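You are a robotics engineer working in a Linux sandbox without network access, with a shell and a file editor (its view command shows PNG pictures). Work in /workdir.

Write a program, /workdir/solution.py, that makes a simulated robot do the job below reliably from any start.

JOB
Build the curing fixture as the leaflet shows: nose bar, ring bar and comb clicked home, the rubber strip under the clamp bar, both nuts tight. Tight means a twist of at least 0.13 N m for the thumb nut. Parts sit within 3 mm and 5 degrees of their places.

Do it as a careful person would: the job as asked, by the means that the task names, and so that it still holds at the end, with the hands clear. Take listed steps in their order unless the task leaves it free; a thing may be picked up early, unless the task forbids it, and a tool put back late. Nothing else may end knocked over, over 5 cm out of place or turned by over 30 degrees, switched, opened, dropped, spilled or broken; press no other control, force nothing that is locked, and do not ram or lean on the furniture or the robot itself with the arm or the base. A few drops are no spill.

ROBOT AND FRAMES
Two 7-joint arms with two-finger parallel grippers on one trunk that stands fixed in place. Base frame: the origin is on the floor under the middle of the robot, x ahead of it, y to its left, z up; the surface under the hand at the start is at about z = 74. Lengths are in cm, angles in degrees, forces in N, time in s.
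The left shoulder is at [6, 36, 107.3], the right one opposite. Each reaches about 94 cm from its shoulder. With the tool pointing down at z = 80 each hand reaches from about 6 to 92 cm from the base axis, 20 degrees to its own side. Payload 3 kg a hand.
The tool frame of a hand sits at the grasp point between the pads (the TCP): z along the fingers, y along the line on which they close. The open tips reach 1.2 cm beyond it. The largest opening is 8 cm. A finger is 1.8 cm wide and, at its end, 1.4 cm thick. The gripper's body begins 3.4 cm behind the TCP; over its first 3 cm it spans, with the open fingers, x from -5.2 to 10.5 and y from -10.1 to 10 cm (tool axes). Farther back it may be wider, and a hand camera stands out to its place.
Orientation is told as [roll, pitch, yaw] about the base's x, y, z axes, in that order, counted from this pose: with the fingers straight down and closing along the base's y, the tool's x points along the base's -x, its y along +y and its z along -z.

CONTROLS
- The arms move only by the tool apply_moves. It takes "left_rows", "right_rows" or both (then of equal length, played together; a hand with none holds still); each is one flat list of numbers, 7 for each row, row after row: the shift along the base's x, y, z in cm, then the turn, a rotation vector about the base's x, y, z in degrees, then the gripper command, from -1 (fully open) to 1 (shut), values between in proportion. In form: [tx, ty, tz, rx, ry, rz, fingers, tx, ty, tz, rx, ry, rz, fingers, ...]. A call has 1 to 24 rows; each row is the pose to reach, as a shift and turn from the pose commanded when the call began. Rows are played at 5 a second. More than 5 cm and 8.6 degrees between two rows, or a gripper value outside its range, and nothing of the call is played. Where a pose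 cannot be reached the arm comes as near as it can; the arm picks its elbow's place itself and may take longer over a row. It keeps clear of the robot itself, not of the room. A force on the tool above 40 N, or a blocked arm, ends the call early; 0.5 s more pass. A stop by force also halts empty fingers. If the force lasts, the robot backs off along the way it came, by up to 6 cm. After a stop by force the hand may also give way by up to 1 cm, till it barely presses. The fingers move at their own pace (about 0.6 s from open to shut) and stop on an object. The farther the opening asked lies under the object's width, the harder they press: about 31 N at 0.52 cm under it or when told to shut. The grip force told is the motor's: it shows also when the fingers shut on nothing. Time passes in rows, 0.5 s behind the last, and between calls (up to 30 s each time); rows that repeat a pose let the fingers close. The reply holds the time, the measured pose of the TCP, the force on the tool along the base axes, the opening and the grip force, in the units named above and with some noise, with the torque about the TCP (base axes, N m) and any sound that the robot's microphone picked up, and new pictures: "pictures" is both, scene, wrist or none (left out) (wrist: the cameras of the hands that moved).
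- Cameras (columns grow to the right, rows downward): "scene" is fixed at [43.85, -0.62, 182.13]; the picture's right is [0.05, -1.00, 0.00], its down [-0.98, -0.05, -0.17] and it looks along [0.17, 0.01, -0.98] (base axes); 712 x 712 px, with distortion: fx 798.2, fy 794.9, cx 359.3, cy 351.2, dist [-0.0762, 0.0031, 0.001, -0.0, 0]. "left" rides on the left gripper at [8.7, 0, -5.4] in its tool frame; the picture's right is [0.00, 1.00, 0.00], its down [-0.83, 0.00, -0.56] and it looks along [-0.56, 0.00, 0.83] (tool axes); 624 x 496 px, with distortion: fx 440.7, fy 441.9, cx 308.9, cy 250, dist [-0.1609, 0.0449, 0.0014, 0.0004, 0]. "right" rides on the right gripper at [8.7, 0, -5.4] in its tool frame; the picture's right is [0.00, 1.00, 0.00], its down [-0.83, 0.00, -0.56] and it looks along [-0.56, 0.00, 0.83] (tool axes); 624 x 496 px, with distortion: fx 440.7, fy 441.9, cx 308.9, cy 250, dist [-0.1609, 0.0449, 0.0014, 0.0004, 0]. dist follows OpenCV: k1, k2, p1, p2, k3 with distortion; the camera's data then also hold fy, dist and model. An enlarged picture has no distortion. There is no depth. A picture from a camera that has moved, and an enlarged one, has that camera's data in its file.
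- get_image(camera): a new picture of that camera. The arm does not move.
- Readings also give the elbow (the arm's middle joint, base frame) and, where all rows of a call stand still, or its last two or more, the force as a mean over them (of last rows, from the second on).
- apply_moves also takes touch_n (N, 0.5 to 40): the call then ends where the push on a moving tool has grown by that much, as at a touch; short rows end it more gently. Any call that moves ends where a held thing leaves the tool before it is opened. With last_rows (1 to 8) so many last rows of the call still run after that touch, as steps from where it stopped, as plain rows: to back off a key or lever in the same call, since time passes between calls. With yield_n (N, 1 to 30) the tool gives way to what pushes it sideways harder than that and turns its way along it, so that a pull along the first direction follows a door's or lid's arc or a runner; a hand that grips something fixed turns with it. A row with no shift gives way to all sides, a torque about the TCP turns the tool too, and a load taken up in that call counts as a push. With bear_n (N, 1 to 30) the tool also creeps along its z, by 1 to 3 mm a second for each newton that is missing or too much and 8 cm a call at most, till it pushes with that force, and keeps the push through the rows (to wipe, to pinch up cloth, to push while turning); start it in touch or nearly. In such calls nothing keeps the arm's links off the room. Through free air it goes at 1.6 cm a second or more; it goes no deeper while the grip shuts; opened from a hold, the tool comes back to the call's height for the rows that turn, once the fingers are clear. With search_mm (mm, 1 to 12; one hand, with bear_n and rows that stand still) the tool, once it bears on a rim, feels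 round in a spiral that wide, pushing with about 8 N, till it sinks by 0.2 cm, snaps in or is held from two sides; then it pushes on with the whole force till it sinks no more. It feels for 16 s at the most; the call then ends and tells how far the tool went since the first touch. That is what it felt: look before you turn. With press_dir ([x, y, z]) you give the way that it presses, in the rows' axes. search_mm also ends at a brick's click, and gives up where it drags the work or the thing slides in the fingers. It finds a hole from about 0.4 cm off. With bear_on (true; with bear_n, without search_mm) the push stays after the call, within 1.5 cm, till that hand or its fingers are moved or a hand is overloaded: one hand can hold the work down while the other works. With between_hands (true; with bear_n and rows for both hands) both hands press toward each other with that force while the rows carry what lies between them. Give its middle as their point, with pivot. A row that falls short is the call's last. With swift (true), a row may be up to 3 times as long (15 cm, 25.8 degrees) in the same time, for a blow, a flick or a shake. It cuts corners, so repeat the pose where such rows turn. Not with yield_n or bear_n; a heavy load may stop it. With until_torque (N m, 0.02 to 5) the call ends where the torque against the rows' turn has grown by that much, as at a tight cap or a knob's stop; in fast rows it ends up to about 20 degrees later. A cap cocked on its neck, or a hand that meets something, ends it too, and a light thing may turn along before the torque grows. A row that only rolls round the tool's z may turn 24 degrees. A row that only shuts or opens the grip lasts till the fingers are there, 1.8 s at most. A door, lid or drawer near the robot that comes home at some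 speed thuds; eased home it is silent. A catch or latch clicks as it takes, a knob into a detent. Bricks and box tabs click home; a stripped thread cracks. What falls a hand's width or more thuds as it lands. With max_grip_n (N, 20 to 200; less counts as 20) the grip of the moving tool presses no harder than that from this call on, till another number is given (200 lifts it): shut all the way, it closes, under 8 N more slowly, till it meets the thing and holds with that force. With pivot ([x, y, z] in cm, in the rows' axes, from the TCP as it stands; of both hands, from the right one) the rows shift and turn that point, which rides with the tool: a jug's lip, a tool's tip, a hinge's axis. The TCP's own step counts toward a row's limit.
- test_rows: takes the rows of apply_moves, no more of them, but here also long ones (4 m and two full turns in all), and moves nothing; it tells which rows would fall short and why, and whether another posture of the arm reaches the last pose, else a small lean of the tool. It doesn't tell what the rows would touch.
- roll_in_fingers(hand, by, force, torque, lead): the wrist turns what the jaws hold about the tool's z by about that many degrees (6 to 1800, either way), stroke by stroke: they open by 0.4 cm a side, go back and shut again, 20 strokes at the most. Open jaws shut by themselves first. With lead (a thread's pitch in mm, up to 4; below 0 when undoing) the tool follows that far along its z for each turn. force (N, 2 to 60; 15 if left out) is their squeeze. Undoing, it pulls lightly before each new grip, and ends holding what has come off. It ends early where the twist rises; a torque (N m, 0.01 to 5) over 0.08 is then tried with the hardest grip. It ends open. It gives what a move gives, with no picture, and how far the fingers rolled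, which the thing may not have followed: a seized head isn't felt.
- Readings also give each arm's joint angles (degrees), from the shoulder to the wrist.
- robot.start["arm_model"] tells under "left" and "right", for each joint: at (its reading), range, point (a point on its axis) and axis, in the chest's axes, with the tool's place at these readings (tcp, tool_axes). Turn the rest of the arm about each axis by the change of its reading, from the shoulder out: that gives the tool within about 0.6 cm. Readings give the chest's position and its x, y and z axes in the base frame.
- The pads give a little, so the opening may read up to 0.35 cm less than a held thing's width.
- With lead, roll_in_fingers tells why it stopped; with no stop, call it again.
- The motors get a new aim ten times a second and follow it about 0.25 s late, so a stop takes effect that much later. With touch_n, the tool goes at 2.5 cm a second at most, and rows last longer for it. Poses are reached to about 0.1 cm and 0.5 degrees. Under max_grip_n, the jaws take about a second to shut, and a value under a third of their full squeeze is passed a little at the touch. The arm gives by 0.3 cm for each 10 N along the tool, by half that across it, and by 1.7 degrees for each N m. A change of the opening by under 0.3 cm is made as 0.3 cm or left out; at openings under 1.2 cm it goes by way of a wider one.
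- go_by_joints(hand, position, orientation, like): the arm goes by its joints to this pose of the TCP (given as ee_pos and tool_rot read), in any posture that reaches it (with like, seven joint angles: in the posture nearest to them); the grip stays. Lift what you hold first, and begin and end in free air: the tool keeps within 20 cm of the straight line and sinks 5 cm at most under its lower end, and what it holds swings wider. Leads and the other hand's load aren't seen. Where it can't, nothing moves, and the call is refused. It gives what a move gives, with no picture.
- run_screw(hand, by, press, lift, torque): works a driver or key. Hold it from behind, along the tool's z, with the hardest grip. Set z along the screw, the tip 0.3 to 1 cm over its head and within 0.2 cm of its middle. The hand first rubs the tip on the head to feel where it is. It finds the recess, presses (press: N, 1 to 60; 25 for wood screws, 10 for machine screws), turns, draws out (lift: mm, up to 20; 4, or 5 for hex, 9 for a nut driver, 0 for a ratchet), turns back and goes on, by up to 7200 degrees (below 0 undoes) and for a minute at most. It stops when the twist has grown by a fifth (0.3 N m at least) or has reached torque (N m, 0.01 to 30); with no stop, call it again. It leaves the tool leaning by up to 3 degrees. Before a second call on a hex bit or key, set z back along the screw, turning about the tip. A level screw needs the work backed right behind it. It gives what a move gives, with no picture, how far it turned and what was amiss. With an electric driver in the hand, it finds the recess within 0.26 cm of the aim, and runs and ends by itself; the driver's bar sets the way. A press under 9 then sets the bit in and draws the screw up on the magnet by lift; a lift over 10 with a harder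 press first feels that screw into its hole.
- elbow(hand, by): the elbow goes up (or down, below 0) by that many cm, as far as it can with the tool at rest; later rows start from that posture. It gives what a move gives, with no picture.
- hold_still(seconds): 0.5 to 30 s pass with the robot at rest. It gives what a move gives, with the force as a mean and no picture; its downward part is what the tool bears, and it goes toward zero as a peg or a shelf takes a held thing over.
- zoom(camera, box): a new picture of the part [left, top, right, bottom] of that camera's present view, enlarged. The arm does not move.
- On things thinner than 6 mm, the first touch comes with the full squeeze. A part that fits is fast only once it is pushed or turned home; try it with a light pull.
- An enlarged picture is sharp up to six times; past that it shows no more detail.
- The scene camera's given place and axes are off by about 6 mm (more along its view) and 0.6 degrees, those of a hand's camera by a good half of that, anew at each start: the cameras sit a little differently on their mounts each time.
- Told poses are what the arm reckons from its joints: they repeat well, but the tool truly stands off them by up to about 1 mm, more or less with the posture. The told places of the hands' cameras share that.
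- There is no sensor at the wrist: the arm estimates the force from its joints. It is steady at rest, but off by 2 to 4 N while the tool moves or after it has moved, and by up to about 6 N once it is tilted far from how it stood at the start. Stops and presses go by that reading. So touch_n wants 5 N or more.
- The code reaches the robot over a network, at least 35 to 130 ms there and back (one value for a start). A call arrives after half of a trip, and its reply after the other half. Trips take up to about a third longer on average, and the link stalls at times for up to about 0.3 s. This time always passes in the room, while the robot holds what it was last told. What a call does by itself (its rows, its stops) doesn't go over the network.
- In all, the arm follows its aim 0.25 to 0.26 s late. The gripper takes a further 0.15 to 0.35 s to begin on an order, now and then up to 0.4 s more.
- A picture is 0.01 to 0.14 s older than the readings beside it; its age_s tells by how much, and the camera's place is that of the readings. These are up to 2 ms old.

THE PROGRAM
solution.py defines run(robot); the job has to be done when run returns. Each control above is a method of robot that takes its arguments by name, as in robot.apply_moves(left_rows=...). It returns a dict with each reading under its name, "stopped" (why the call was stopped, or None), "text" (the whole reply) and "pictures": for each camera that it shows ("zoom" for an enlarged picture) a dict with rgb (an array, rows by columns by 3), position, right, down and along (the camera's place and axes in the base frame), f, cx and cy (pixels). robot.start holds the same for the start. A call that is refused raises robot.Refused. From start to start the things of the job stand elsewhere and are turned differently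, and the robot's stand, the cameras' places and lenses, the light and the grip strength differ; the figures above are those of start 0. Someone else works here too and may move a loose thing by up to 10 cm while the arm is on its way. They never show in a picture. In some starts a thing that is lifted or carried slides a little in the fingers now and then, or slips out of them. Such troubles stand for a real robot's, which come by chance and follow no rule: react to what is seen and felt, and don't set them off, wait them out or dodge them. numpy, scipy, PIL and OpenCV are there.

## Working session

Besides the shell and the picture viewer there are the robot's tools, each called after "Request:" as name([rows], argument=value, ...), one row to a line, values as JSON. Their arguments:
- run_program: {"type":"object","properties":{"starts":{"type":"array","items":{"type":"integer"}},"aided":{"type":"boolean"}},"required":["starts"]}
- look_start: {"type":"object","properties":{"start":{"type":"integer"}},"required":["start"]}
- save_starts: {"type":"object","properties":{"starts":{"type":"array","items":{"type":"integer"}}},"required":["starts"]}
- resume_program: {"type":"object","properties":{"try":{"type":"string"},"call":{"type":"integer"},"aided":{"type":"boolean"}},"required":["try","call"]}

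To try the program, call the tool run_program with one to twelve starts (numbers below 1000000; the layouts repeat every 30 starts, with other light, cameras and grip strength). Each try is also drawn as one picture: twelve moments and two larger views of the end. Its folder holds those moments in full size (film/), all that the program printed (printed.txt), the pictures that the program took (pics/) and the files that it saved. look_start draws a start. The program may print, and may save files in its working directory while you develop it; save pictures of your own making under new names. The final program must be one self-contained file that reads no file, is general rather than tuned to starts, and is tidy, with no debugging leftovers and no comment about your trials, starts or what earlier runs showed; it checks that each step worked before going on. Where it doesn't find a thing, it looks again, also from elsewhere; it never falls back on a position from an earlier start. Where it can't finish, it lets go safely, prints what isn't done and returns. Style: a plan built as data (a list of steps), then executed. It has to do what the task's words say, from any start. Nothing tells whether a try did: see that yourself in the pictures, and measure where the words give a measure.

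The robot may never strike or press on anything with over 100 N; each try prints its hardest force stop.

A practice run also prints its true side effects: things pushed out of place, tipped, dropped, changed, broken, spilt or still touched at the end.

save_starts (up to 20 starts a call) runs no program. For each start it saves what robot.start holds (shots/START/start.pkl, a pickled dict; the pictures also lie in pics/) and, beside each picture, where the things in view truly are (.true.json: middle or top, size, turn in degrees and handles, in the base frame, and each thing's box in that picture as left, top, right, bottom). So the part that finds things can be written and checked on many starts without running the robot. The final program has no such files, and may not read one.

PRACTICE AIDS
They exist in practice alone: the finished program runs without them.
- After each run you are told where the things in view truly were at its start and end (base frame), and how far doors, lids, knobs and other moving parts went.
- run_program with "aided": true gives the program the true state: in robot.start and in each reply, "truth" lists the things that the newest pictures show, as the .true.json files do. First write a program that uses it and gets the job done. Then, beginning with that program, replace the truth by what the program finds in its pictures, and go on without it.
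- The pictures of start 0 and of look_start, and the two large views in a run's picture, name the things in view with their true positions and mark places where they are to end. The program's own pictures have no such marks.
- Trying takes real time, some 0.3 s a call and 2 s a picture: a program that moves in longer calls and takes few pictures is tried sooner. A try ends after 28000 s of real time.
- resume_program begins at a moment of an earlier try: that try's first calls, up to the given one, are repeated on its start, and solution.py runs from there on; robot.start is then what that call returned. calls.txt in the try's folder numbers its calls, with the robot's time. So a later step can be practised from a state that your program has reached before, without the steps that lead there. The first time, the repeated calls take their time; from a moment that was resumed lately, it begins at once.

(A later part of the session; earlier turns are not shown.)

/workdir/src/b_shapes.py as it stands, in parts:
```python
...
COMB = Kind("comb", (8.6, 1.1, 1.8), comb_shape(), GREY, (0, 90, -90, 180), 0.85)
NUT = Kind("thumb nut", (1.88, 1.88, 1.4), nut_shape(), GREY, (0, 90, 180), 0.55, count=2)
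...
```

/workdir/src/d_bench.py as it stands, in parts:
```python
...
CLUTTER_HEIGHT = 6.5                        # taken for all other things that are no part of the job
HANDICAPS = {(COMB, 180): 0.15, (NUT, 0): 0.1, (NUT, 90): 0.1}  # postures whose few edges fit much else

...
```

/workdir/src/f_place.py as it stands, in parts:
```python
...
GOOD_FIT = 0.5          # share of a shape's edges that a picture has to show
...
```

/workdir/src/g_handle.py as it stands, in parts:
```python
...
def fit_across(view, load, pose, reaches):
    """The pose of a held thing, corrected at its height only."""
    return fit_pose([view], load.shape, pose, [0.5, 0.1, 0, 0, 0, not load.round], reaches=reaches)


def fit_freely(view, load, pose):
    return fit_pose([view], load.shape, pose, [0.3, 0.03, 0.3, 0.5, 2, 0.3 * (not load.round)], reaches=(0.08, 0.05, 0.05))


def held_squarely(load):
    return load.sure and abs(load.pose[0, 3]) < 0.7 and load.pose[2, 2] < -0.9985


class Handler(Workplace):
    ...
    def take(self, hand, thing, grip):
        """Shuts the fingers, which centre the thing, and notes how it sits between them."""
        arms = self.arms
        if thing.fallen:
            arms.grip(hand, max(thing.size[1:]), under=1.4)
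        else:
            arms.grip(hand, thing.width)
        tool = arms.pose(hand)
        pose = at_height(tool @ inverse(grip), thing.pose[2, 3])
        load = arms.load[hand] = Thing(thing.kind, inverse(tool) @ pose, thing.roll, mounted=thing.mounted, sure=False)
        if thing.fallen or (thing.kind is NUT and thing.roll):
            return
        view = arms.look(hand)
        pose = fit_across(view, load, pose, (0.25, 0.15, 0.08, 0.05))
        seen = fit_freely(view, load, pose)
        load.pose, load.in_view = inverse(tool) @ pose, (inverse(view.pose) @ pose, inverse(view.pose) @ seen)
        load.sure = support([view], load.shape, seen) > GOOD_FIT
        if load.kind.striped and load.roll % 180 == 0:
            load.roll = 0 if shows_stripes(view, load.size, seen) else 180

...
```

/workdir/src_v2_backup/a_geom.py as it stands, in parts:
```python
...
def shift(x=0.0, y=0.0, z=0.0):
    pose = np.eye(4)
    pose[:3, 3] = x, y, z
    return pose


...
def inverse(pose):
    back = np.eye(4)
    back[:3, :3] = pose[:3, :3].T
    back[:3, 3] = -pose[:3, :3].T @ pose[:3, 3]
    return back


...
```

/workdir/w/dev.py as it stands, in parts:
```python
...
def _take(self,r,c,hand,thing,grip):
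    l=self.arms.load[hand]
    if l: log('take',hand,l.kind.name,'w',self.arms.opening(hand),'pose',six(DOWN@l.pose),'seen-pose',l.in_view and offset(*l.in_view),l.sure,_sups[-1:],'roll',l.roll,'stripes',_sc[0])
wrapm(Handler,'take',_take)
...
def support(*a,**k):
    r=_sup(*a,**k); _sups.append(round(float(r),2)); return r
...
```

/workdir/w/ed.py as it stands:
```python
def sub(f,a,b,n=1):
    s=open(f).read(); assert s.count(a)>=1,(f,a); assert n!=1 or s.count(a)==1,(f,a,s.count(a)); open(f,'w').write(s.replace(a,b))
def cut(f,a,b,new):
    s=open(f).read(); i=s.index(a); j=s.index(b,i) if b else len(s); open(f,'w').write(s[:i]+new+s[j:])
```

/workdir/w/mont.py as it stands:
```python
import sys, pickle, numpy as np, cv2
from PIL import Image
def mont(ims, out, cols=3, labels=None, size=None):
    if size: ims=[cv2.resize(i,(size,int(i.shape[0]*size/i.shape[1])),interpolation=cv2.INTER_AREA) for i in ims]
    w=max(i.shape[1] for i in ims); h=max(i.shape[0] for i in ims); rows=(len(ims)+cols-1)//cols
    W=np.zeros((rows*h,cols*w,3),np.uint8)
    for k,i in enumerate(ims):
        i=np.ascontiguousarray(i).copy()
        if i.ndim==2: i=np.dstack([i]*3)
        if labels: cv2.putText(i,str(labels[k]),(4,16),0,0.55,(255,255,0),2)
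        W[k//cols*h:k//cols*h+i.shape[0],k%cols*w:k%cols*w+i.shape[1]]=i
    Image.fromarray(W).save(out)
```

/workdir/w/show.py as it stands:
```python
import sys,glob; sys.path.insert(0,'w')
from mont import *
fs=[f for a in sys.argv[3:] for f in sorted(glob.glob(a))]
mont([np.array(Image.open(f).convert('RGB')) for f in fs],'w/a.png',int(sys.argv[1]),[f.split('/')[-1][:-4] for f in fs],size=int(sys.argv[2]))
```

Request:
run_program(starts=[7,2,17,176])

```text
start 7: the program ran to its end; ended at 1561 s after 746 calls; force stops 0; side effects: none; picture: runs/043_start7/film.png
truly, at the start (base frame, cm): fixture plate middle [60.4, 2.3, 76.6], turned 178.0 degrees; rubber strip middle [62.6, 31.0, 74.4], turned 21.0 degrees; clamp bar middle [46.1, 10.4, 74.4], turned -14.0 degrees; slotted nose bar middle [56.9, -25.1, 74.4], turned 115.0 degrees; brass ring bar middle [69.2, 13.7, 74.4], turned -102.0 degrees; cord comb middle [38.0, 2.1, 74.5], turned -37.0 degrees; thumb nut middle [58.1, -13.7, 74.7], turned 147.0 degrees; thumb nut middle [52.0, -11.3, 74.7], turned -93.0 degrees; blue connector middle [59.0, 48.0, 77.2], turned -90.0 degrees; beige connector middle [59.0, 51.2, 77.2], turned -90.0 degrees; blue connector middle [59.0, 54.4, 77.2], turned -90.0 degrees; connector rack middle [59.0, 56.0, 74.8], turned -90.0 degrees; holder knob middle [68.5, 60.0, 75.4], turned -90.0 degrees; leaflet middle [85.4, 1.2, 87.3], turned -95.0 degrees
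truly, at the end (base frame, cm): fixture plate middle [54.0, 5.1, 76.6], turned 176.0 degrees; rubber strip middle [54.3, 9.8, 77.1], turned -5.0 degrees; clamp bar middle [54.3, 9.8, 77.9], turned 175.0 degrees; slotted nose bar middle [53.6, 0.3, 77.2], turned -4.0 degrees; brass ring bar middle [53.8, 3.5, 77.2], turned -4.0 degrees; cord comb middle [54.1, 6.5, 77.7], turned 176.0 degrees; thumb nut middle [58.5, 9.5, 79.0], turned -73.0 degrees; thumb nut middle [50.1, 10.1, 79.0], turned 117.0 degrees; connector rack middle [59.0, 56.0, 74.8], turned -90.0 degrees
[152s #90]  CHAOS drops nose bar back 0.0 (0.11,4.73,3.12 h-0.3)
[155s #92]   the nose bar slipped out of the right hand
[188s #113]  push ring bar ('ring bar', array([-5.85,  1.34]), 'left', '(68.67,13.42,74.45 h77.1)', '(62.82,14.76,74.45 h77.1)')
[231s #138]  CHAOS drops ring bar back 2.4 (-1.53,-0.34,5.73 h-0.1)
[234s #140]   the ring bar slipped out of the left hand
[278s #159]  trace ring bar 0.90 0.73 0 (-1.54,2.59,0.43 h-179.7) tilt [-0.01  0.21] t010
[425s #251]  CHAOS drops comb back 0.0 (0.01,-1.44,3.54 h-0.7)
[428s #253]   the comb slipped out of the right hand
[466s #280]  CHAOS drops rubber strip back 3.7 (-1.33,-8.28,5.44 h0.2)
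[469s #282]   the rubber strip slipped out of the left hand
[492s #293]  push rubber strip ('rubber strip', array([-6.  , -0.08]), 'left', '(55.39,11.10,74.40 h-179.2)', '(49.39,11.02,74.40 h-179.2)')
[603s #358]  CHAOS drops clamp bar back 1.6 (1.56,-5.25,5.48 h-0.4)
[606s #360]   the clamp bar slipped out of the right hand
[708s #424]  CHAOS drops thumb nut back 0.0 (-4.19,-4.69,5.15 h78.2)
[711s #426]   the thumb nut slipped out of the right hand
[752s #444]  trace thumb nut 0.38 0.66 90 (-0.56,-2.99,1.08 h-112.3) tilt [ 0.   -0.07] t044
[752s #444]  push thumb nut ('thumb nut', array([-0.99, -0.14]), 'left', '(54.61,5.72,77.78 h68.0)', '(53.62,5.58,77.78 h68.0)')
[813s #462]  trace thumb nut 0.39 0.66 0 (0.10,-3.04,0.99 h165.7) tilt [0.   0.58] t045
[813s #462]  push thumb nut None
[813s #462]   the fingers do not get at the thumb nut
[872s #475]  trace thumb nut 0.41 0.76 0 (0.02,-3.10,1.17 h171.9) tilt [0.  0.7] t046
[941s #508]  CHAOS drops thumb nut back 0.0 (-4.14,-4.69,5.22 h78.2)
[944s #510]   the thumb nut slipped out of the right hand
[1561s #746] The fixture is built.

start 2: the program ran to its end; ended at 1368 s after 676 calls; force stops 0; side effects: none; picture: runs/043_start2/film.png
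truly, at the start (base frame, cm): fixture plate middle [51.1, 32.0, 76.6], turned 67.0 degrees; rubber strip middle [62.8, 19.1, 74.4], turned 14.0 degrees; clamp bar middle [50.9, 3.7, 74.4], turned 57.0 degrees; slotted nose bar middle [71.4, -21.5, 74.4], turned -165.0 degrees; brass ring bar middle [49.8, 13.8, 74.4], turned -157.0 degrees; cord comb middle [60.0, -6.9, 74.5], turned -55.0 degrees; thumb nut middle [61.8, 29.9, 74.7], turned 119.0 degrees; thumb nut middle [67.7, 7.6, 74.7], turned -28.0 degrees; leaflet middle [82.9, 10.8, 87.3], turned -89.0 degrees; blue connector middle [59.0, 48.0, 77.2], turned -90.0 degrees; beige connector middle [59.0, 51.2, 77.2], turned -90.0 degrees; blue connector middle [59.0, 54.4, 77.2], turned -90.0 degrees; teal connector middle [59.0, 57.6, 77.2], turned -90.0 degrees; connector rack middle [59.0, 56.0, 74.8], turned -90.0 degrees; beige connector middle [59.0, 60.8, 77.2], turned -90.0 degrees; teal connector middle [59.0, 64.0, 77.2], turned -90.0 degrees
truly, at the end (base frame, cm): fixture plate middle [46.0, -4.8, 76.6], turned 175.0 degrees; rubber strip middle [46.5, -0.1, 77.1], turned -6.0 degrees; clamp bar middle [46.5, -0.1, 77.9], turned -6.0 degrees; slotted nose bar middle [45.6, -9.5, 77.2], turned 175.0 degrees; brass ring bar middle [45.9, -6.4, 77.2], turned -5.0 degrees; cord comb middle [46.1, -3.4, 77.7], turned 175.0 degrees; thumb nut middle [42.3, 0.3, 79.0], turned -59.0 degrees; thumb nut middle [50.6, -0.5, 79.0], turned -131.0 degrees; blue connector middle [59.0, 48.0, 77.2], turned -90.0 degrees; beige connector middle [59.0, 51.2, 77.2], turned -90.0 degrees; blue connector middle [59.0, 54.4, 77.2], turned -90.0 degrees; connector rack middle [59.0, 56.0, 74.8], turned -90.0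 degrees; leaflet middle [82.9, 10.8, 87.3], turned -89.0 degrees
[161s #96]  CHAOS drops nose bar back 0.0 (-0.02,4.82,3.09 h-0.1)
[164s #98]   the nose bar slipped out of the right hand
[206s #125]   the left hand shut to 0.0 cm on a part of 1.2 cm
[234s #144]  CHAOS drops ring bar back 5.6 (-0.23,-3.97,6.01 h-0.2)
[238s #146]   the ring bar slipped out of the right hand
[262s #159]  trace ring bar 0.84 0.75 180 (-0.28,-4.10,0.55 h-10.3) tilt [-0.01  0.05] t008
[294s #171]   the ring bar slipped out of the left hand
[416s #249]  CHAOS drops comb back 7.8 (-0.40,6.44,4.66 h0.3)
[419s #251]   the comb slipped out of the right hand
[539s #328]  CHAOS drops rubber strip back 2.2 (-1.49,-6.25,5.52 h-1.1)
[542s #330]   the rubber strip slipped out of the left hand
[652s #400]  CHAOS drops clamp bar back 0.0 (-0.01,-4.66,4.81 h-0.2)
[655s #402]   the clamp bar slipped out of the right hand
[688s #419]  CHAOS drops thumb nut back 7.8 (-7.05,-11.90,5.77 h18.2)
[691s #421]   the thumb nut slipped out of the left hand
[724s #441]  CHAOS drops thumb nut back 0.0 (-4.24,-4.66,5.12 h18.2)
[727s #443]   the thumb nut slipped out of the left hand
[1368s #676] The fixture is built.

start 17: the program ran to its end; ended at 1913 s after 928 calls; force stops 0; side effects: none; picture: runs/043_start17/film.png
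truly, at the start (base frame, cm): fixture plate middle [61.1, 2.6, 76.6], turned -176.0 degrees; rubber strip middle [57.5, 19.2, 74.4], turned 28.0 degrees; clamp bar middle [63.0, 25.9, 74.4], turned 10.0 degrees; slotted nose bar middle [42.6, 22.1, 74.4], turned -147.0 degrees; brass ring bar middle [41.2, 8.0, 74.4], turned -75.0 degrees; cord comb middle [53.4, -11.2, 74.5], turned -13.0 degrees; thumb nut middle [61.9, -8.7, 74.7], turned -65.0 degrees; thumb nut middle [51.8, 1.3, 74.7], turned 78.0 degrees; blue connector middle [59.0, 48.0, 77.2], turned -90.0 degrees; beige connector middle [59.0, 51.2, 77.2], turned -90.0 degrees; blue connector middle [59.0, 54.4, 77.2], turned -90.0 degrees; teal connector middle [59.0, 57.6, 77.2], turned -90.0 degrees; connector rack middle [59.0, 56.0, 74.8], turned -90.0 degrees; beige connector middle [59.0, 60.8, 77.2], turned -90.0 degrees; holder knob middle [68.5, 60.0, 75.4], turned -90.0 degrees; leaflet middle [84.3, 9.9, 87.3], turned -100.0 degrees
truly, at the end (base frame, cm): fixture plate middle [55.2, 2.8, 76.6], turned 178.0 degrees; rubber strip middle [55.3, 7.5, 77.1], turned 178.0 degrees; clamp bar middle [55.3, 7.6, 77.9], turned -2.0 degrees; slotted nose bar middle [55.0, -2.0, 77.2], turned 178.0 degrees; brass ring bar middle [55.1, 1.2, 77.2], turned 178.0 degrees; cord comb middle [55.2, 4.2, 77.7], turned -2.0 degrees; thumb nut middle [51.2, 7.7, 79.0], turned 145.0 degrees; thumb nut middle [59.6, 7.3, 79.0], turned -110.0 degrees; connector rack middle [59.0, 56.0, 74.8], turned -90.0 degrees; leaflet middle [84.3, 9.9, 87.3], turned -100.0 degrees
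[55s #34]   the thumb nut slipped out of the right hand
[150s #87]  CHAOS drops nose bar back 0.8 (0.27,4.01,5.58 h0.2)
[153s #89]   the nose bar slipped out of the right hand
[197s #108]  trace nose bar 0.84 0.79 0 (0.43,-3.59,0.43 h-178.3) tilt [-0.    0.04] t006
[334s #185]   the ring bar slipped out of the right hand
[379s #203]  trace ring bar 0.83 0.76 180 (2.68,0.19,0.52 h-2.9) tilt [ 0.   -0.03] t017
[600s #334]  CHAOS drops comb back 1.7 (0.67,0.07,4.55 h-0.5)
[603s #336]   the comb slipped out of the right hand
[649s #355]  trace comb 0.59 0.72 0 (0.36,0.22,1.14 h179.8) tilt [0.01 0.13] t031
[765s #426]  CHAOS drops rubber strip back 0.0 (0.07,-4.77,4.73 h0.2)
[769s #428]   the rubber strip slipped out of the left hand
[800s #448]  CHAOS drops clamp bar back 0.0 (0.04,-4.77,4.71 h-0.0)
[803s #450]   the clamp bar slipped out of the left hand
[838s #468]  CHAOS drops thumb nut back 1.0 (-4.27,-3.69,6.50 h78.2)
[841s #470]   the thumb nut slipped out of the right hand
[879s #488]   the thumb nut slipped out of the right hand
[907s #504]  CHAOS drops thumb nut back 3.0 (-7.26,-4.33,5.82 h-11.8)
[911s #506]   the thumb nut slipped out of the left hand
[949s #525]   the thumb nut slipped out of the left hand
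[990s #545]  trace thumb nut 0.14 0.92 90 (14.68,5.63,-1.85 h-27.4) tilt [ 0.   -0.58] t051
[1300s #644]   the thumb nut slipped out of the left hand
[1328s #658]   the thumb nut slipped out of the left hand
[1913s #928] The fixture is built.

start 176: the program ran to its end; ended at 1699 s after 801 calls; force stops 0; side effects: none; picture: runs/043_start176/film.png
truly, at the start (base frame, cm): fixture plate middle [67.5, 1.0, 76.6], turned -90.0 degrees; rubber strip middle [72.6, 25.0, 74.4], turned 64.0 degrees; clamp bar middle [80.6, 25.4, 74.4], turned 119.0 degrees; slotted nose bar middle [46.3, -0.2, 74.4], turned 119.0 degrees; brass ring bar middle [79.2, 8.1, 74.4], turned -63.0 degrees; cord comb middle [65.8, -18.0, 74.5], turned 52.0 degrees; thumb nut middle [65.8, 14.4, 74.7], turned 172.0 degrees; thumb nut middle [66.4, -10.9, 74.7], turned -119.0 degrees; blue connector middle [69.0, 43.0, 77.2], turned -90.0 degrees; beige connector middle [69.0, 46.2, 77.2], turned -90.0 degrees; blue connector middle [69.0, 49.4, 77.2], turned -90.0 degrees; teal connector middle [69.0, 52.6, 77.2], turned -90.0 degrees; connector rack middle [69.0, 51.0, 74.8], turned -90.0 degrees; beige connector middle [69.0, 55.8, 77.2], turned -90.0 degrees; teal connector middle [69.0, 59.0, 77.2], turned -90.0 degrees; holder knob middle [78.5, 55.0, 75.4], turned -90.0 degrees
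truly, at the end (base frame, cm): fixture plate middle [48.6, 0.1, 76.6], turned -16.0 degrees; rubber strip middle [47.3, -4.5, 77.1], turned 163.0 degrees; clamp bar middle [47.3, -4.5, 77.9], turned 163.0 degrees; slotted nose bar middle [50.0, 4.7, 77.2], turned 164.0 degrees; brass ring bar middle [49.0, 1.6, 77.2], turned -16.0 degrees; cord comb middle [48.2, -1.3, 77.7], turned -16.0 degrees; thumb nut middle [43.2, -3.2, 79.0], turned -37.0 degrees; thumb nut middle [51.3, -5.6, 79.0], turned 27.0 degrees
[156s #84]  CHAOS drops nose bar back 0.0 (-0.03,4.75,3.08 h179.9)
[160s #86]   the nose bar slipped out of the left hand
[191s #104]  push ring bar ('ring bar', array([-5.34, -2.73]), 'left', '(78.83,7.77,74.45 h117.1)', '(73.49,5.04,74.45 h117.1)')
[232s #129]  CHAOS drops ring bar back 1.7 (1.68,1.95,4.30 h-180.0)
[235s #131]   the ring bar slipped out of the left hand
[280s #150]  trace ring bar 0.90 0.91 0 (1.84,2.95,0.47 h-179.9) tilt [-0.    0.03] t010
[304s #159]   the ring bar slipped out of the left hand
[379s #210]   the right hand shut to 0.0 cm on a part of 1.8 cm
[448s #248]  CHAOS drops comb back 3.1 (-0.41,-4.51,6.08 h-179.9)
[451s #250]   the comb slipped out of the right hand
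[485s #268]  trace comb 0.81 0.92 90 (-2.70,-3.77,0.60 h166.4) tilt [ 0.   -0.06] t023
[555s #299]   the comb slipped out of the left hand
[659s #347]   the comb does not go in
[755s #409]  CHAOS drops rubber strip back 0.0 (0.08,-4.76,4.80 h179.7)
[758s #411]   the rubber strip slipped out of the left hand
[795s #430]  CHAOS drops clamp bar back 4.6 (3.06,-1.38,5.50 h-179.8)
[799s #432]   the clamp bar slipped out of the left hand
[829s #447]  trace clamp bar 0.89 0.95 0 (3.34,-1.35,2.31 h179.7) tilt [0.01 0.01] t041
[927s #505]  CHAOS drops thumb nut back 0.0 (-4.31,-4.77,5.10 h48.2)
[930s #507]   the thumb nut slipped out of the left hand
[1130s #546]  CHAOS drops thumb nut back 6.7 (10.72,-6.52,5.78 h-138.2)
[1133s #548]   the thumb nut slipped out of the right hand
[1699s #801] The fixture is built.
```

```bash
cd /workdir; grep -B4 -A1 "nut slipped" runs/043_start17/log.txt | cut -c1-210; echo ------; awk '/CHAOS drops comb/{f=1} /click the comb/{exit} f' runs/043_start176/log.txt | cut -c1-200
```

```text
  [42s #26] sight thumb nut 0 0.84 (51.60,1.45,74.70 h70.0) moved [ 0.16 -0.54  0.  ] o001
  [49s #31] take right thumb nut w 1.78 pose [ 0.18  0.2  -1.08 -0.    0.    0.  ] seen-pose [-0.23  0.01  0.15 -0.09  0.24 -0.  ] True [0.91] roll 0 stripes 0.0
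  [50s #32] put_down right thumb nut (36.60,-2.18,75.78 h-90.0)
  [55s #34] apply_moves right {} pos [36.61, -2.21, 79.56] F [1.5, -0.7, -0.5] w 0.0   stopped in row 6 (right hand): the held thing left the tool; the commanded pose is now the
  the thumb nut slipped out of the right hand
  [55s #34] note thumb nut 0 0.00 (36.41,-2.03,74.70 h89.9) False
--
  [818s #457] approach thumb nut  right [  0.     0.     1.05  -0.    -0.   -20.  ] open 3.28 -2 54.0
  [826s #460] sight thumb nut 0 0.85 (62.02,-8.68,74.70 h70.0) moved [ 0.01 -0.83  0.  ] o043
  [833s #465] take right thumb nut w 1.8 pose [ 0.03 -0.08 -1.05 -0.   -0.    0.  ] seen-pose [-0.1  -0.01  0.07 -0.01  0.03  0.  ] True [0.89] roll 0 stripes 0.0
 CHAOS drops thumb nut back 1.0 (-4.27,-3.69,6.50 h78.2)
  the thumb nut slipped out of the right hand
  [841s #470] note thumb nut 0 0.00 (59.08,7.07,74.70 h80.0) False
--
  [862s #479] sight thumb nut 90 0.86 (41.53,-0.23,74.94 h133.2) moved [-0.56 -0.34 -0.29] o044
  [871s #485] take right thumb nut w 1.68 pose [  0.55   0.    -0.88 -29.75 -29.75  86.39] seen-pose () False [0.5] roll 90 stripes 0.0
  [872s #486] put_down right thumb nut (40.46,-6.80,75.76 h-0.0)
  [879s #488] apply_moves right {} pos [41.26, -2.52, 79.36] F [0.3, 0.2, -0.4] w 0.0   stopped in row 10 (right hand): the held thing left the tool; the commanded pose is now th
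  the thumb nut slipped out of the right hand
  [879s #488] note thumb nut 90 0.00 (41.25,-2.24,74.94 h-179.2) False
--
  [888s #494] approach thumb nut  left [  0.     0.     1.05   0.    -0.   140.  ] open 3.28 30 58.5
  [896s #496] sight thumb nut 0 0.89 (65.85,7.42,74.70 h-40.0) moved [ 0.05 -0.18  0.  ] o045
  [903s #501] take left thumb nut w 1.8 pose [-0.05 -0.09 -1.08  0.    0.    0.  ] seen-pose [-0.08 -0.01  0.07  0.03 -0.09 -0.  ] True [0.95] roll 0 stripes 1.0
 CHAOS drops thumb nut back 3.0 (-7.26,-4.33,5.82 h-11.8)
  the thumb nut slipped out of the left hand
  [911s #506] note thumb nut 0 0.00 (62.04,7.81,74.70 h-9.8) False
--
  [937s #519] sight thumb nut 90 0.81 (44.49,-2.52,74.94 h161.5) moved [ 0.12  0.02 -0.13] o048
  [945s #523] take left thumb nut w 1.68 pose [  0.    -0.    -0.51   0.    -0.   -90.  ] seen-pose () False [0.51] roll 90 stripes 1.0
  [946s #524] put_down left thumb nut (37.82,-3.92,75.78 h60.0)
  [949s #525] apply_moves left {} pos [39.23, -3.65, 78.21] F [-0.7, 0.7, -0.3] w 0.0   stopped in row 8 (left hand): the held thing left the tool; the commanded pose is now the 
  the thumb nut slipped out of the left hand
  [949s #525] note thumb nut 90 0.00 (39.37,-3.38,74.94 h152.3) False
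--
  [1279s #631] approach thumb nut  left [  0.     0.     1.05   0.    -0.   180.  ] open 3.28 6 53.8
  [1288s #634] sight thumb nut 0 0.89 (44.44,-11.87,74.70 h-90.0) moved [ 0.02 -0.17 -0.  ] o061
  [1296s #641] take left thumb nut w 1.68 pose [ 0.06 -0.08 -1.08  0.    0.    0.  ] seen-pose [-0.12 -0.01  0.08 -0.    0.34  0.  ] True [0.96] roll 0 stripes 0.0
  [1300s #644] apply_moves left {} pos [45.44, -8.86, 82.59] F [0.5, -0.5, 1.0] w 0.0   stopped in row 5 (left hand): the held thing left the tool; the commanded pose is now the 
  the thumb nut slipped out of the left hand
  [1300s #644] note thumb nut 0 0.00 (45.34,-8.89,74.70 h-111.3) False
--
  [1310s #650] approach thumb nut  left [   0.      0.      1.05   -0.     -0.   -100.  ] open 3.28 -5 52.9
  [1320s #652] sight thumb nut 0 0.88 (45.07,-10.22,74.70 h-100.0) moved [ 0.04 -0.07 -0.  ] o062
  [1326s #657] take left thumb nut w 1.68 pose [ 0.1  -0.08 -0.96  0.    0.    0.  ] seen-pose [-0.11 -0.01  0.08  0.03  0.34 -0.  ] True [0.97] roll 0 stripes 0.0
  [1328s #658] apply_moves left {} pos [45.15, -10.21, 78.2] F [0.8, 0.7, -1.3] w 0.0   stopped in row 2 (left hand): the held thing left the tool; the commanded pose is now the 
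  the thumb nut slipped out of the left hand
  [1328s #658] note thumb nut 0 0.00 (45.06,-10.29,74.70 h-100.0) False
------
 CHAOS drops comb back 3.1 (-0.41,-4.51,6.08 h-179.9)
  the comb slipped out of the right hand
  [451s #250] note comb 0 0.00 (48.78,-5.14,74.90 h-0.7) False
  [455s #252] look_over 49 -1
  [460s #255] note plate 0 0.89 (49.16,-0.68,76.70 h-0.5) True
  [466s #257] sight plate 0 0.96 (49.11,-0.64,76.70 h-0.6) moved [-0.05  0.03 -0.05] o021
  [466s #257] seat comb foot None [0.47]
  [468s #259] sight plate 0 0.88 (49.10,-0.67,76.70 h-0.7) moved [-0.02 -0.03 -0.1 ] o022
  [468s #259] seat comb foot None [0.45]
  [468s #259] look_over 49 -5
  [472s #262] note thumb nut 90 0.53 (43.32,-3.67,74.94 h-13.4) True
  [485s #268] note comb 90 0.92 (46.41,-4.35,77.30 h165.8) True
 trace comb 0.81 0.92 90 (-2.70,-3.77,0.60 h166.4) tilt [ 0.   -0.06] t023
  [485s #268] approach comb FALLEN left [  4.69  -0.07   1.09 -23.22  -5.49 177.95] open 3.26 78 49.6
  [519s #277] take left comb w 1.7 pose [   4.84    0.      0.05   23.22    5.49 -177.95] seen-pose () False [0.37] roll 90 stripes 1.0
  [520s #278] put_down left comb (43.65,21.26,75.80 h120.0)
  [530s #283] note comb 90 0.00 (46.05,17.24,74.55 h120.0) False
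  [531s #284] look_over 46 17
  [535s #287] note comb 90 1.00 (46.12,17.16,74.55 h120.5) True
  [535s #288] note thumb nut 0 0.81 (65.78,14.53,74.70 h-180.0) True
  [535s #288] approach comb  left [  0.    0.    0.9   0.   -0.  180. ] open 3.2 11 37.2
  [542s #290] sight comb 90 0.78 (46.17,17.19,74.55 h120.6) moved [ 0.   -0.05  0.11] o024
  [551s #297] take left comb w 1.7 pose [ -0.08  -0.02  -0.89   0.    -0.   179.93] seen-pose [-0.04  0.01 -0.03 -0.06  0.16  0.03] True [0.85] roll 90 stripes 0.0
  [555s #299] apply_moves left {} pos [47.02, 19.35, 92.35] F [-1.2, -0.8, 0.8] w 0.0  thud stopped in row 6 (left hand): the held thing left the tool; the commanded pose is now the 
  the comb slipped out of the left hand
  [555s #299] note comb 90 0.00 (47.00,19.43,74.55 h90.5) False
  [558s #300] look_over 49 -1
  [562s #303] note plate 0 0.90 (49.12,-0.68,76.70 h-0.7) True
  [562s #304] note comb 90 0.92 (46.69,18.89,74.55 h95.6) True
  [562s #305] note thumb nut 0 0.80 (66.31,-10.91,74.70 h-180.0) True
  [562s #305] approach comb  left [  0.    0.    0.9   0.   -0.  180. ] open 3.2 -17 37.1
  [577s #308] sight comb 90 0.79 (46.75,18.81,74.55 h96.3) moved [-0.09 -0.05  0.74] o025
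  [585s #313] take left comb w 1.7 pose [  0.     0.02  -0.92   0.    -0.   179.89] seen-pose [-0.02  0.   -0.02 -0.05  0.18  0.03] True [0.83] roll 90 stripes 0.0
  [588s #316] load comb True [0.7, 0.93] corr [ 0.05 -0.01 -0.23 -0.05 -0.13  0.09] o026
  [612s #330] take left comb w 1.02 pose [  0.05   0.03  -1.12   0.     0.   179.8 ] seen-pose [ 0.   -0.    0.01 -0.01  0.03  0.03] True [0.75] roll 0 stripes 1.0
  [628s #337] load comb True [0.83, 0.69] corr [-0.    0.04 -0.03 -0.11 -0.1   0.21] o027
  [628s #337] sight plate 0 0.99 (49.13,-0.70,76.70 h-0.3) moved [ 0.01 -0.03  0.47] o028
  [630s #339] load comb True [0.84, 0.8] corr [-0.03  0.05  0.01  0.07 -0.05  0.08] o029
  [630s #339] sight plate 0 0.99 (49.16,-0.74,76.70 h-0.2) moved [-0.01 -0.06  0.01] o030
  [631s #340] lower left (49.11,-2.07,78.91 h179.7) mouth 0.42
  [633s #341] apply_moves left {'bear_n': 10} pos [49.13, -2.13, 79.33] F [-3.7, 0.2, 10.2] w 1.02   
  [635s #342] apply_moves left {'bear_n': 10} pos [49.13, -2.14, 79.32] F [-3.8, 0.2, 10.1] w 1.02   
  [652s #343] apply_moves left {'bear_n': 10, 'search_mm': 3} pos [48.92, -1.74, 79.21] F [2.7, 2.3, 8.2] w 1.02   
  [654s #344] apply_moves left {'bear_n': 10} pos [48.92, -1.74, 79.21] F [3.3, 1.1, 9.8] w 1.02   
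  [655s #345] apply_moves left {'bear_n': 10} pos [48.91, -1.74, 79.21] F [3.2, 1.1, 9.9] w 1.02   
  [657s #346] apply_moves left {'bear_n': 10} pos [48.91, -1.74, 79.21] F [2.9, 1.0, 9.9] w 1.02   
  [659s #347] apply_moves left {'bear_n': 10} pos [48.9, -1.74, 79.21] F [3.0, 1.1, 10.0] w 1.02   
  [659s #347] lowered to [ 0.21  0.33 -0.3   0.1   1.05  1.79]
  the comb does not go in
  [664s #349] look_over 49 -1
  [668s #352] note plate 0 0.92 (48.78,-0.31,76.70 h-2.8) True
  [668s #352] put_down left comb (54.01,17.30,76.04 h120.0)
  [682s #355] apply_moves left {'touch_n': 8} pos [54.11, 17.25, 76.36] F [-1.5, -0.5, 1.4] w 1.02   stopped in row 9 (left hand): the force on the tool changed by as much as was asked; the c
  [683s #356] note comb 0 0.00 (54.10,17.15,74.90 h120.1) False
  [684s #357] look_over 54 17
  [688s #360] note comb 0 0.82 (54.37,17.40,74.90 h120.2) True
  [688s #360] approach comb  left [  0.     0.     1.15   0.    -0.   180.  ] open 2.5 6 44.3
  [694s #362] sight comb 0 0.81 (54.17,17.25,74.90 h120.2) moved [-0.03  0.25  0.04] o031
  [704s #369] take left comb w 1.02 pose [  -0.08    0.03   -1.11    0.     -0.   -179.93] seen-pose [ 0.09 -0.01  0.06  0.05 -0.87 -0.05] True [0.92] roll 0 stripes 1.0
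  [710s #374] load comb True [0.91, 0.91] corr [-0.01  0.07 -0.05 -0.04 -0.06  0.13] o032
  [710s #374] sight plate 0 1.00 (48.75,-0.39,76.70 h-2.3) moved [-0.02 -0.08  0.47] o033
  [713s #378] load comb True [0.97, 0.97] corr [-0.03 -0.04  0.03 -0.03 -0.04 -0.04] o034
  [713s #378] sight plate 0 0.99 (48.79,-0.36,76.70 h-2.3) moved [-0.02  0.02 -0.03] o035
  [716s #381] lower left (48.83,-1.76,78.90 h177.5) mouth 0.42
  [718s #382] apply_moves left {'bear_n': 10} pos [48.82, -1.8, 78.86] F [-4.5, 1.3, 9.1] w 1.02   
  [718s #382] lowered to [ 0.   -0.04  0.04 -0.03  0.01  0.02]
  [720s #384] note comb 0 0.00 (48.77,-1.79,77.75 h177.7) False
  [723s #387] sight plate 0 0.94 (48.80,-0.41,76.70 h-2.3) moved [-0.04 -0.07  0.04] o036
  [723s #387] seat comb foot 0.204 [0.89]
  [723s #387] step ended 
```

```bash
cd /workdir; python3 w/show.py 2 700 'runs/043_start176/o026*' 'runs/043_start176/o029*' 'runs/043_start176/o034*' 'runs/043_start176/o021*'
```

```text
(no output)
```

View /workdir/w/a.png

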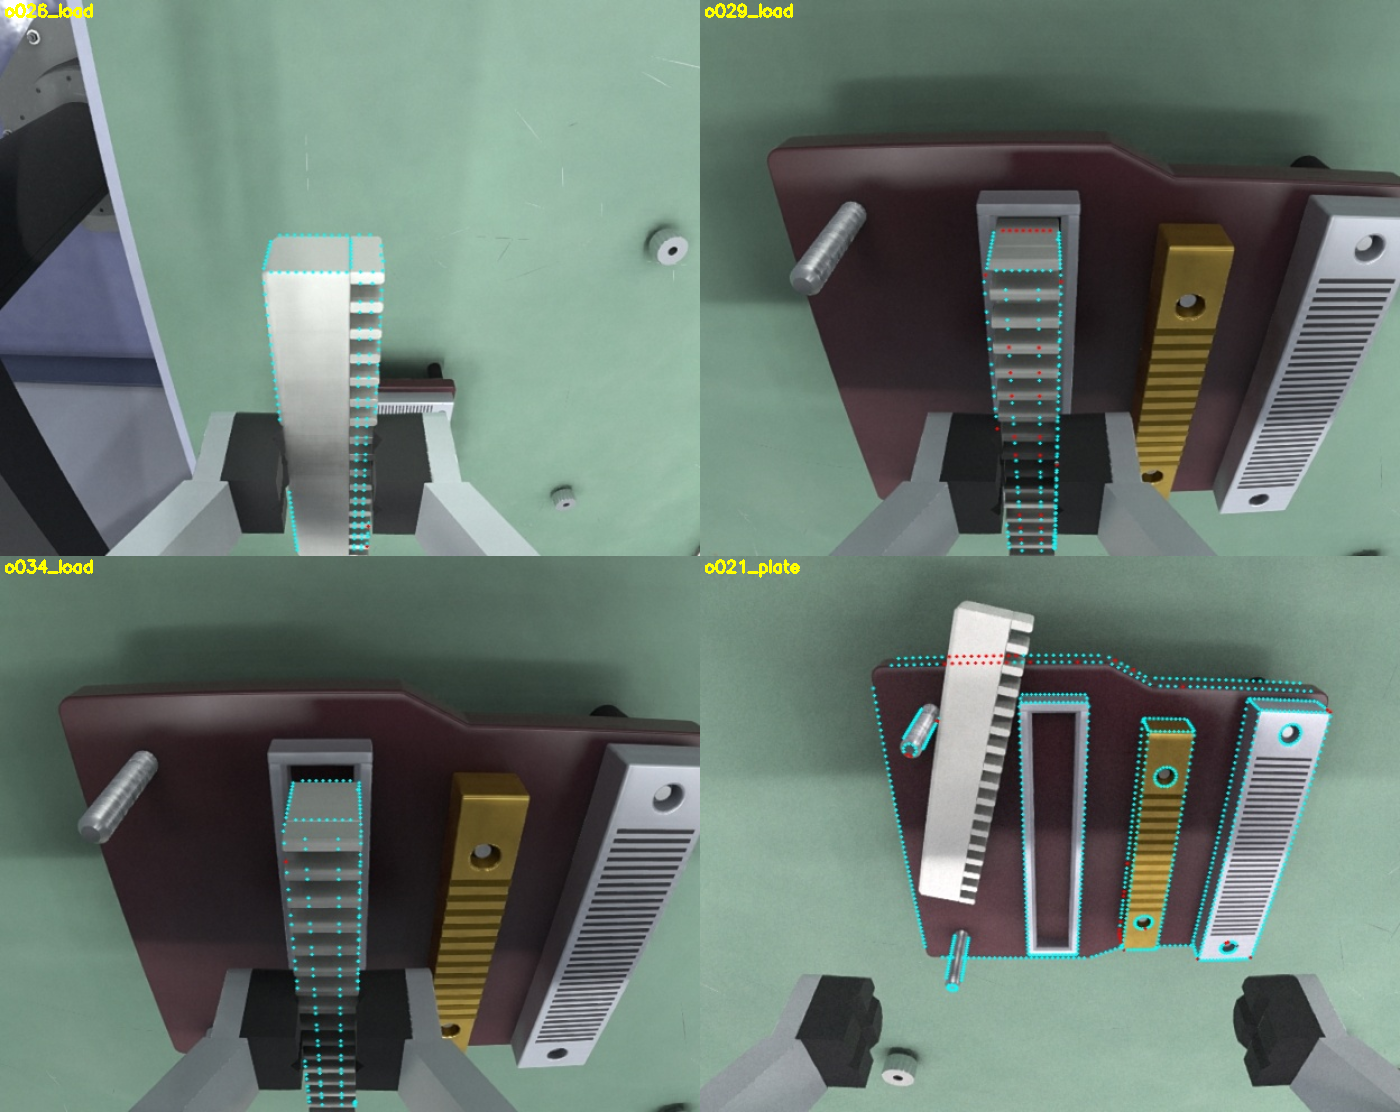

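```bash
cd /workdir; cat > /tmp/e5.py <<'EOF'
import sys; sys.path.insert(0,'w')
from ed import *
G='src/g_handle.py'
sub(G,'''        pose = fit_across(view, load, pose, (0.25, 0.15, 0.08, 0.05))
        seen = fit_freely(view, load, pose)
        load.pose, load.in_view = inverse(tool) @ pose, (inverse(view.pose) @ pose, inverse(view.pose) @ seen)
        load.sure = support([view], load.shape, seen) > GOOD_FIT
''','''        pose, seen, score = fit_held(view, load, pose)
        load.pose, load.in_view = inverse(tool) @ pose, (inverse(view.pose) @ pose, inverse(view.pose) @ seen)
        load.sure = score > GOOD_FIT
''')
sub(G,'''def held_squarely(load):''','''def fit_held(view, load, expected):
    """The pose of a thing that has just been taken, the pose that it seems to have in the view, and how well that fits."""
    fits = []
    for along in (0, 0.25, -0.25):      # teeth and stripes let a fit catch beside the true place
        pose = fit_across(view, load, expected @ shift(along), (0.25, 0.15, 0.08, 0.05))
        seen = fit_freely(view, load, pose)
        fits.append((pose, seen, support([view], load.shape, seen) - abs(along) / 5))
    return max(fits, key=lambda fit: fit[2])


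def held_squarely(load):''')
sub('src/d_bench.py','HANDICAPS = {(COMB, 180): 0.15, (NUT, 0): 0.1, (NUT, 90): 0.1}  # postures whose few edges fit much else',
 'HANDICAPS = {(COMB, 180): 0.15, (NUT, 0): 0.15, (NUT, 90): 0.15, (NUT, 180): 0.05}  # their few edges fit much else')
sub('w/dev.py',"l.sure,_sups[-1:],'roll'","l.sure,_sups[-3:],'roll'")
EOF
python3 /tmp/e5.py; w/build.sh w/dev.py
```

```text
2156 solution.py
```

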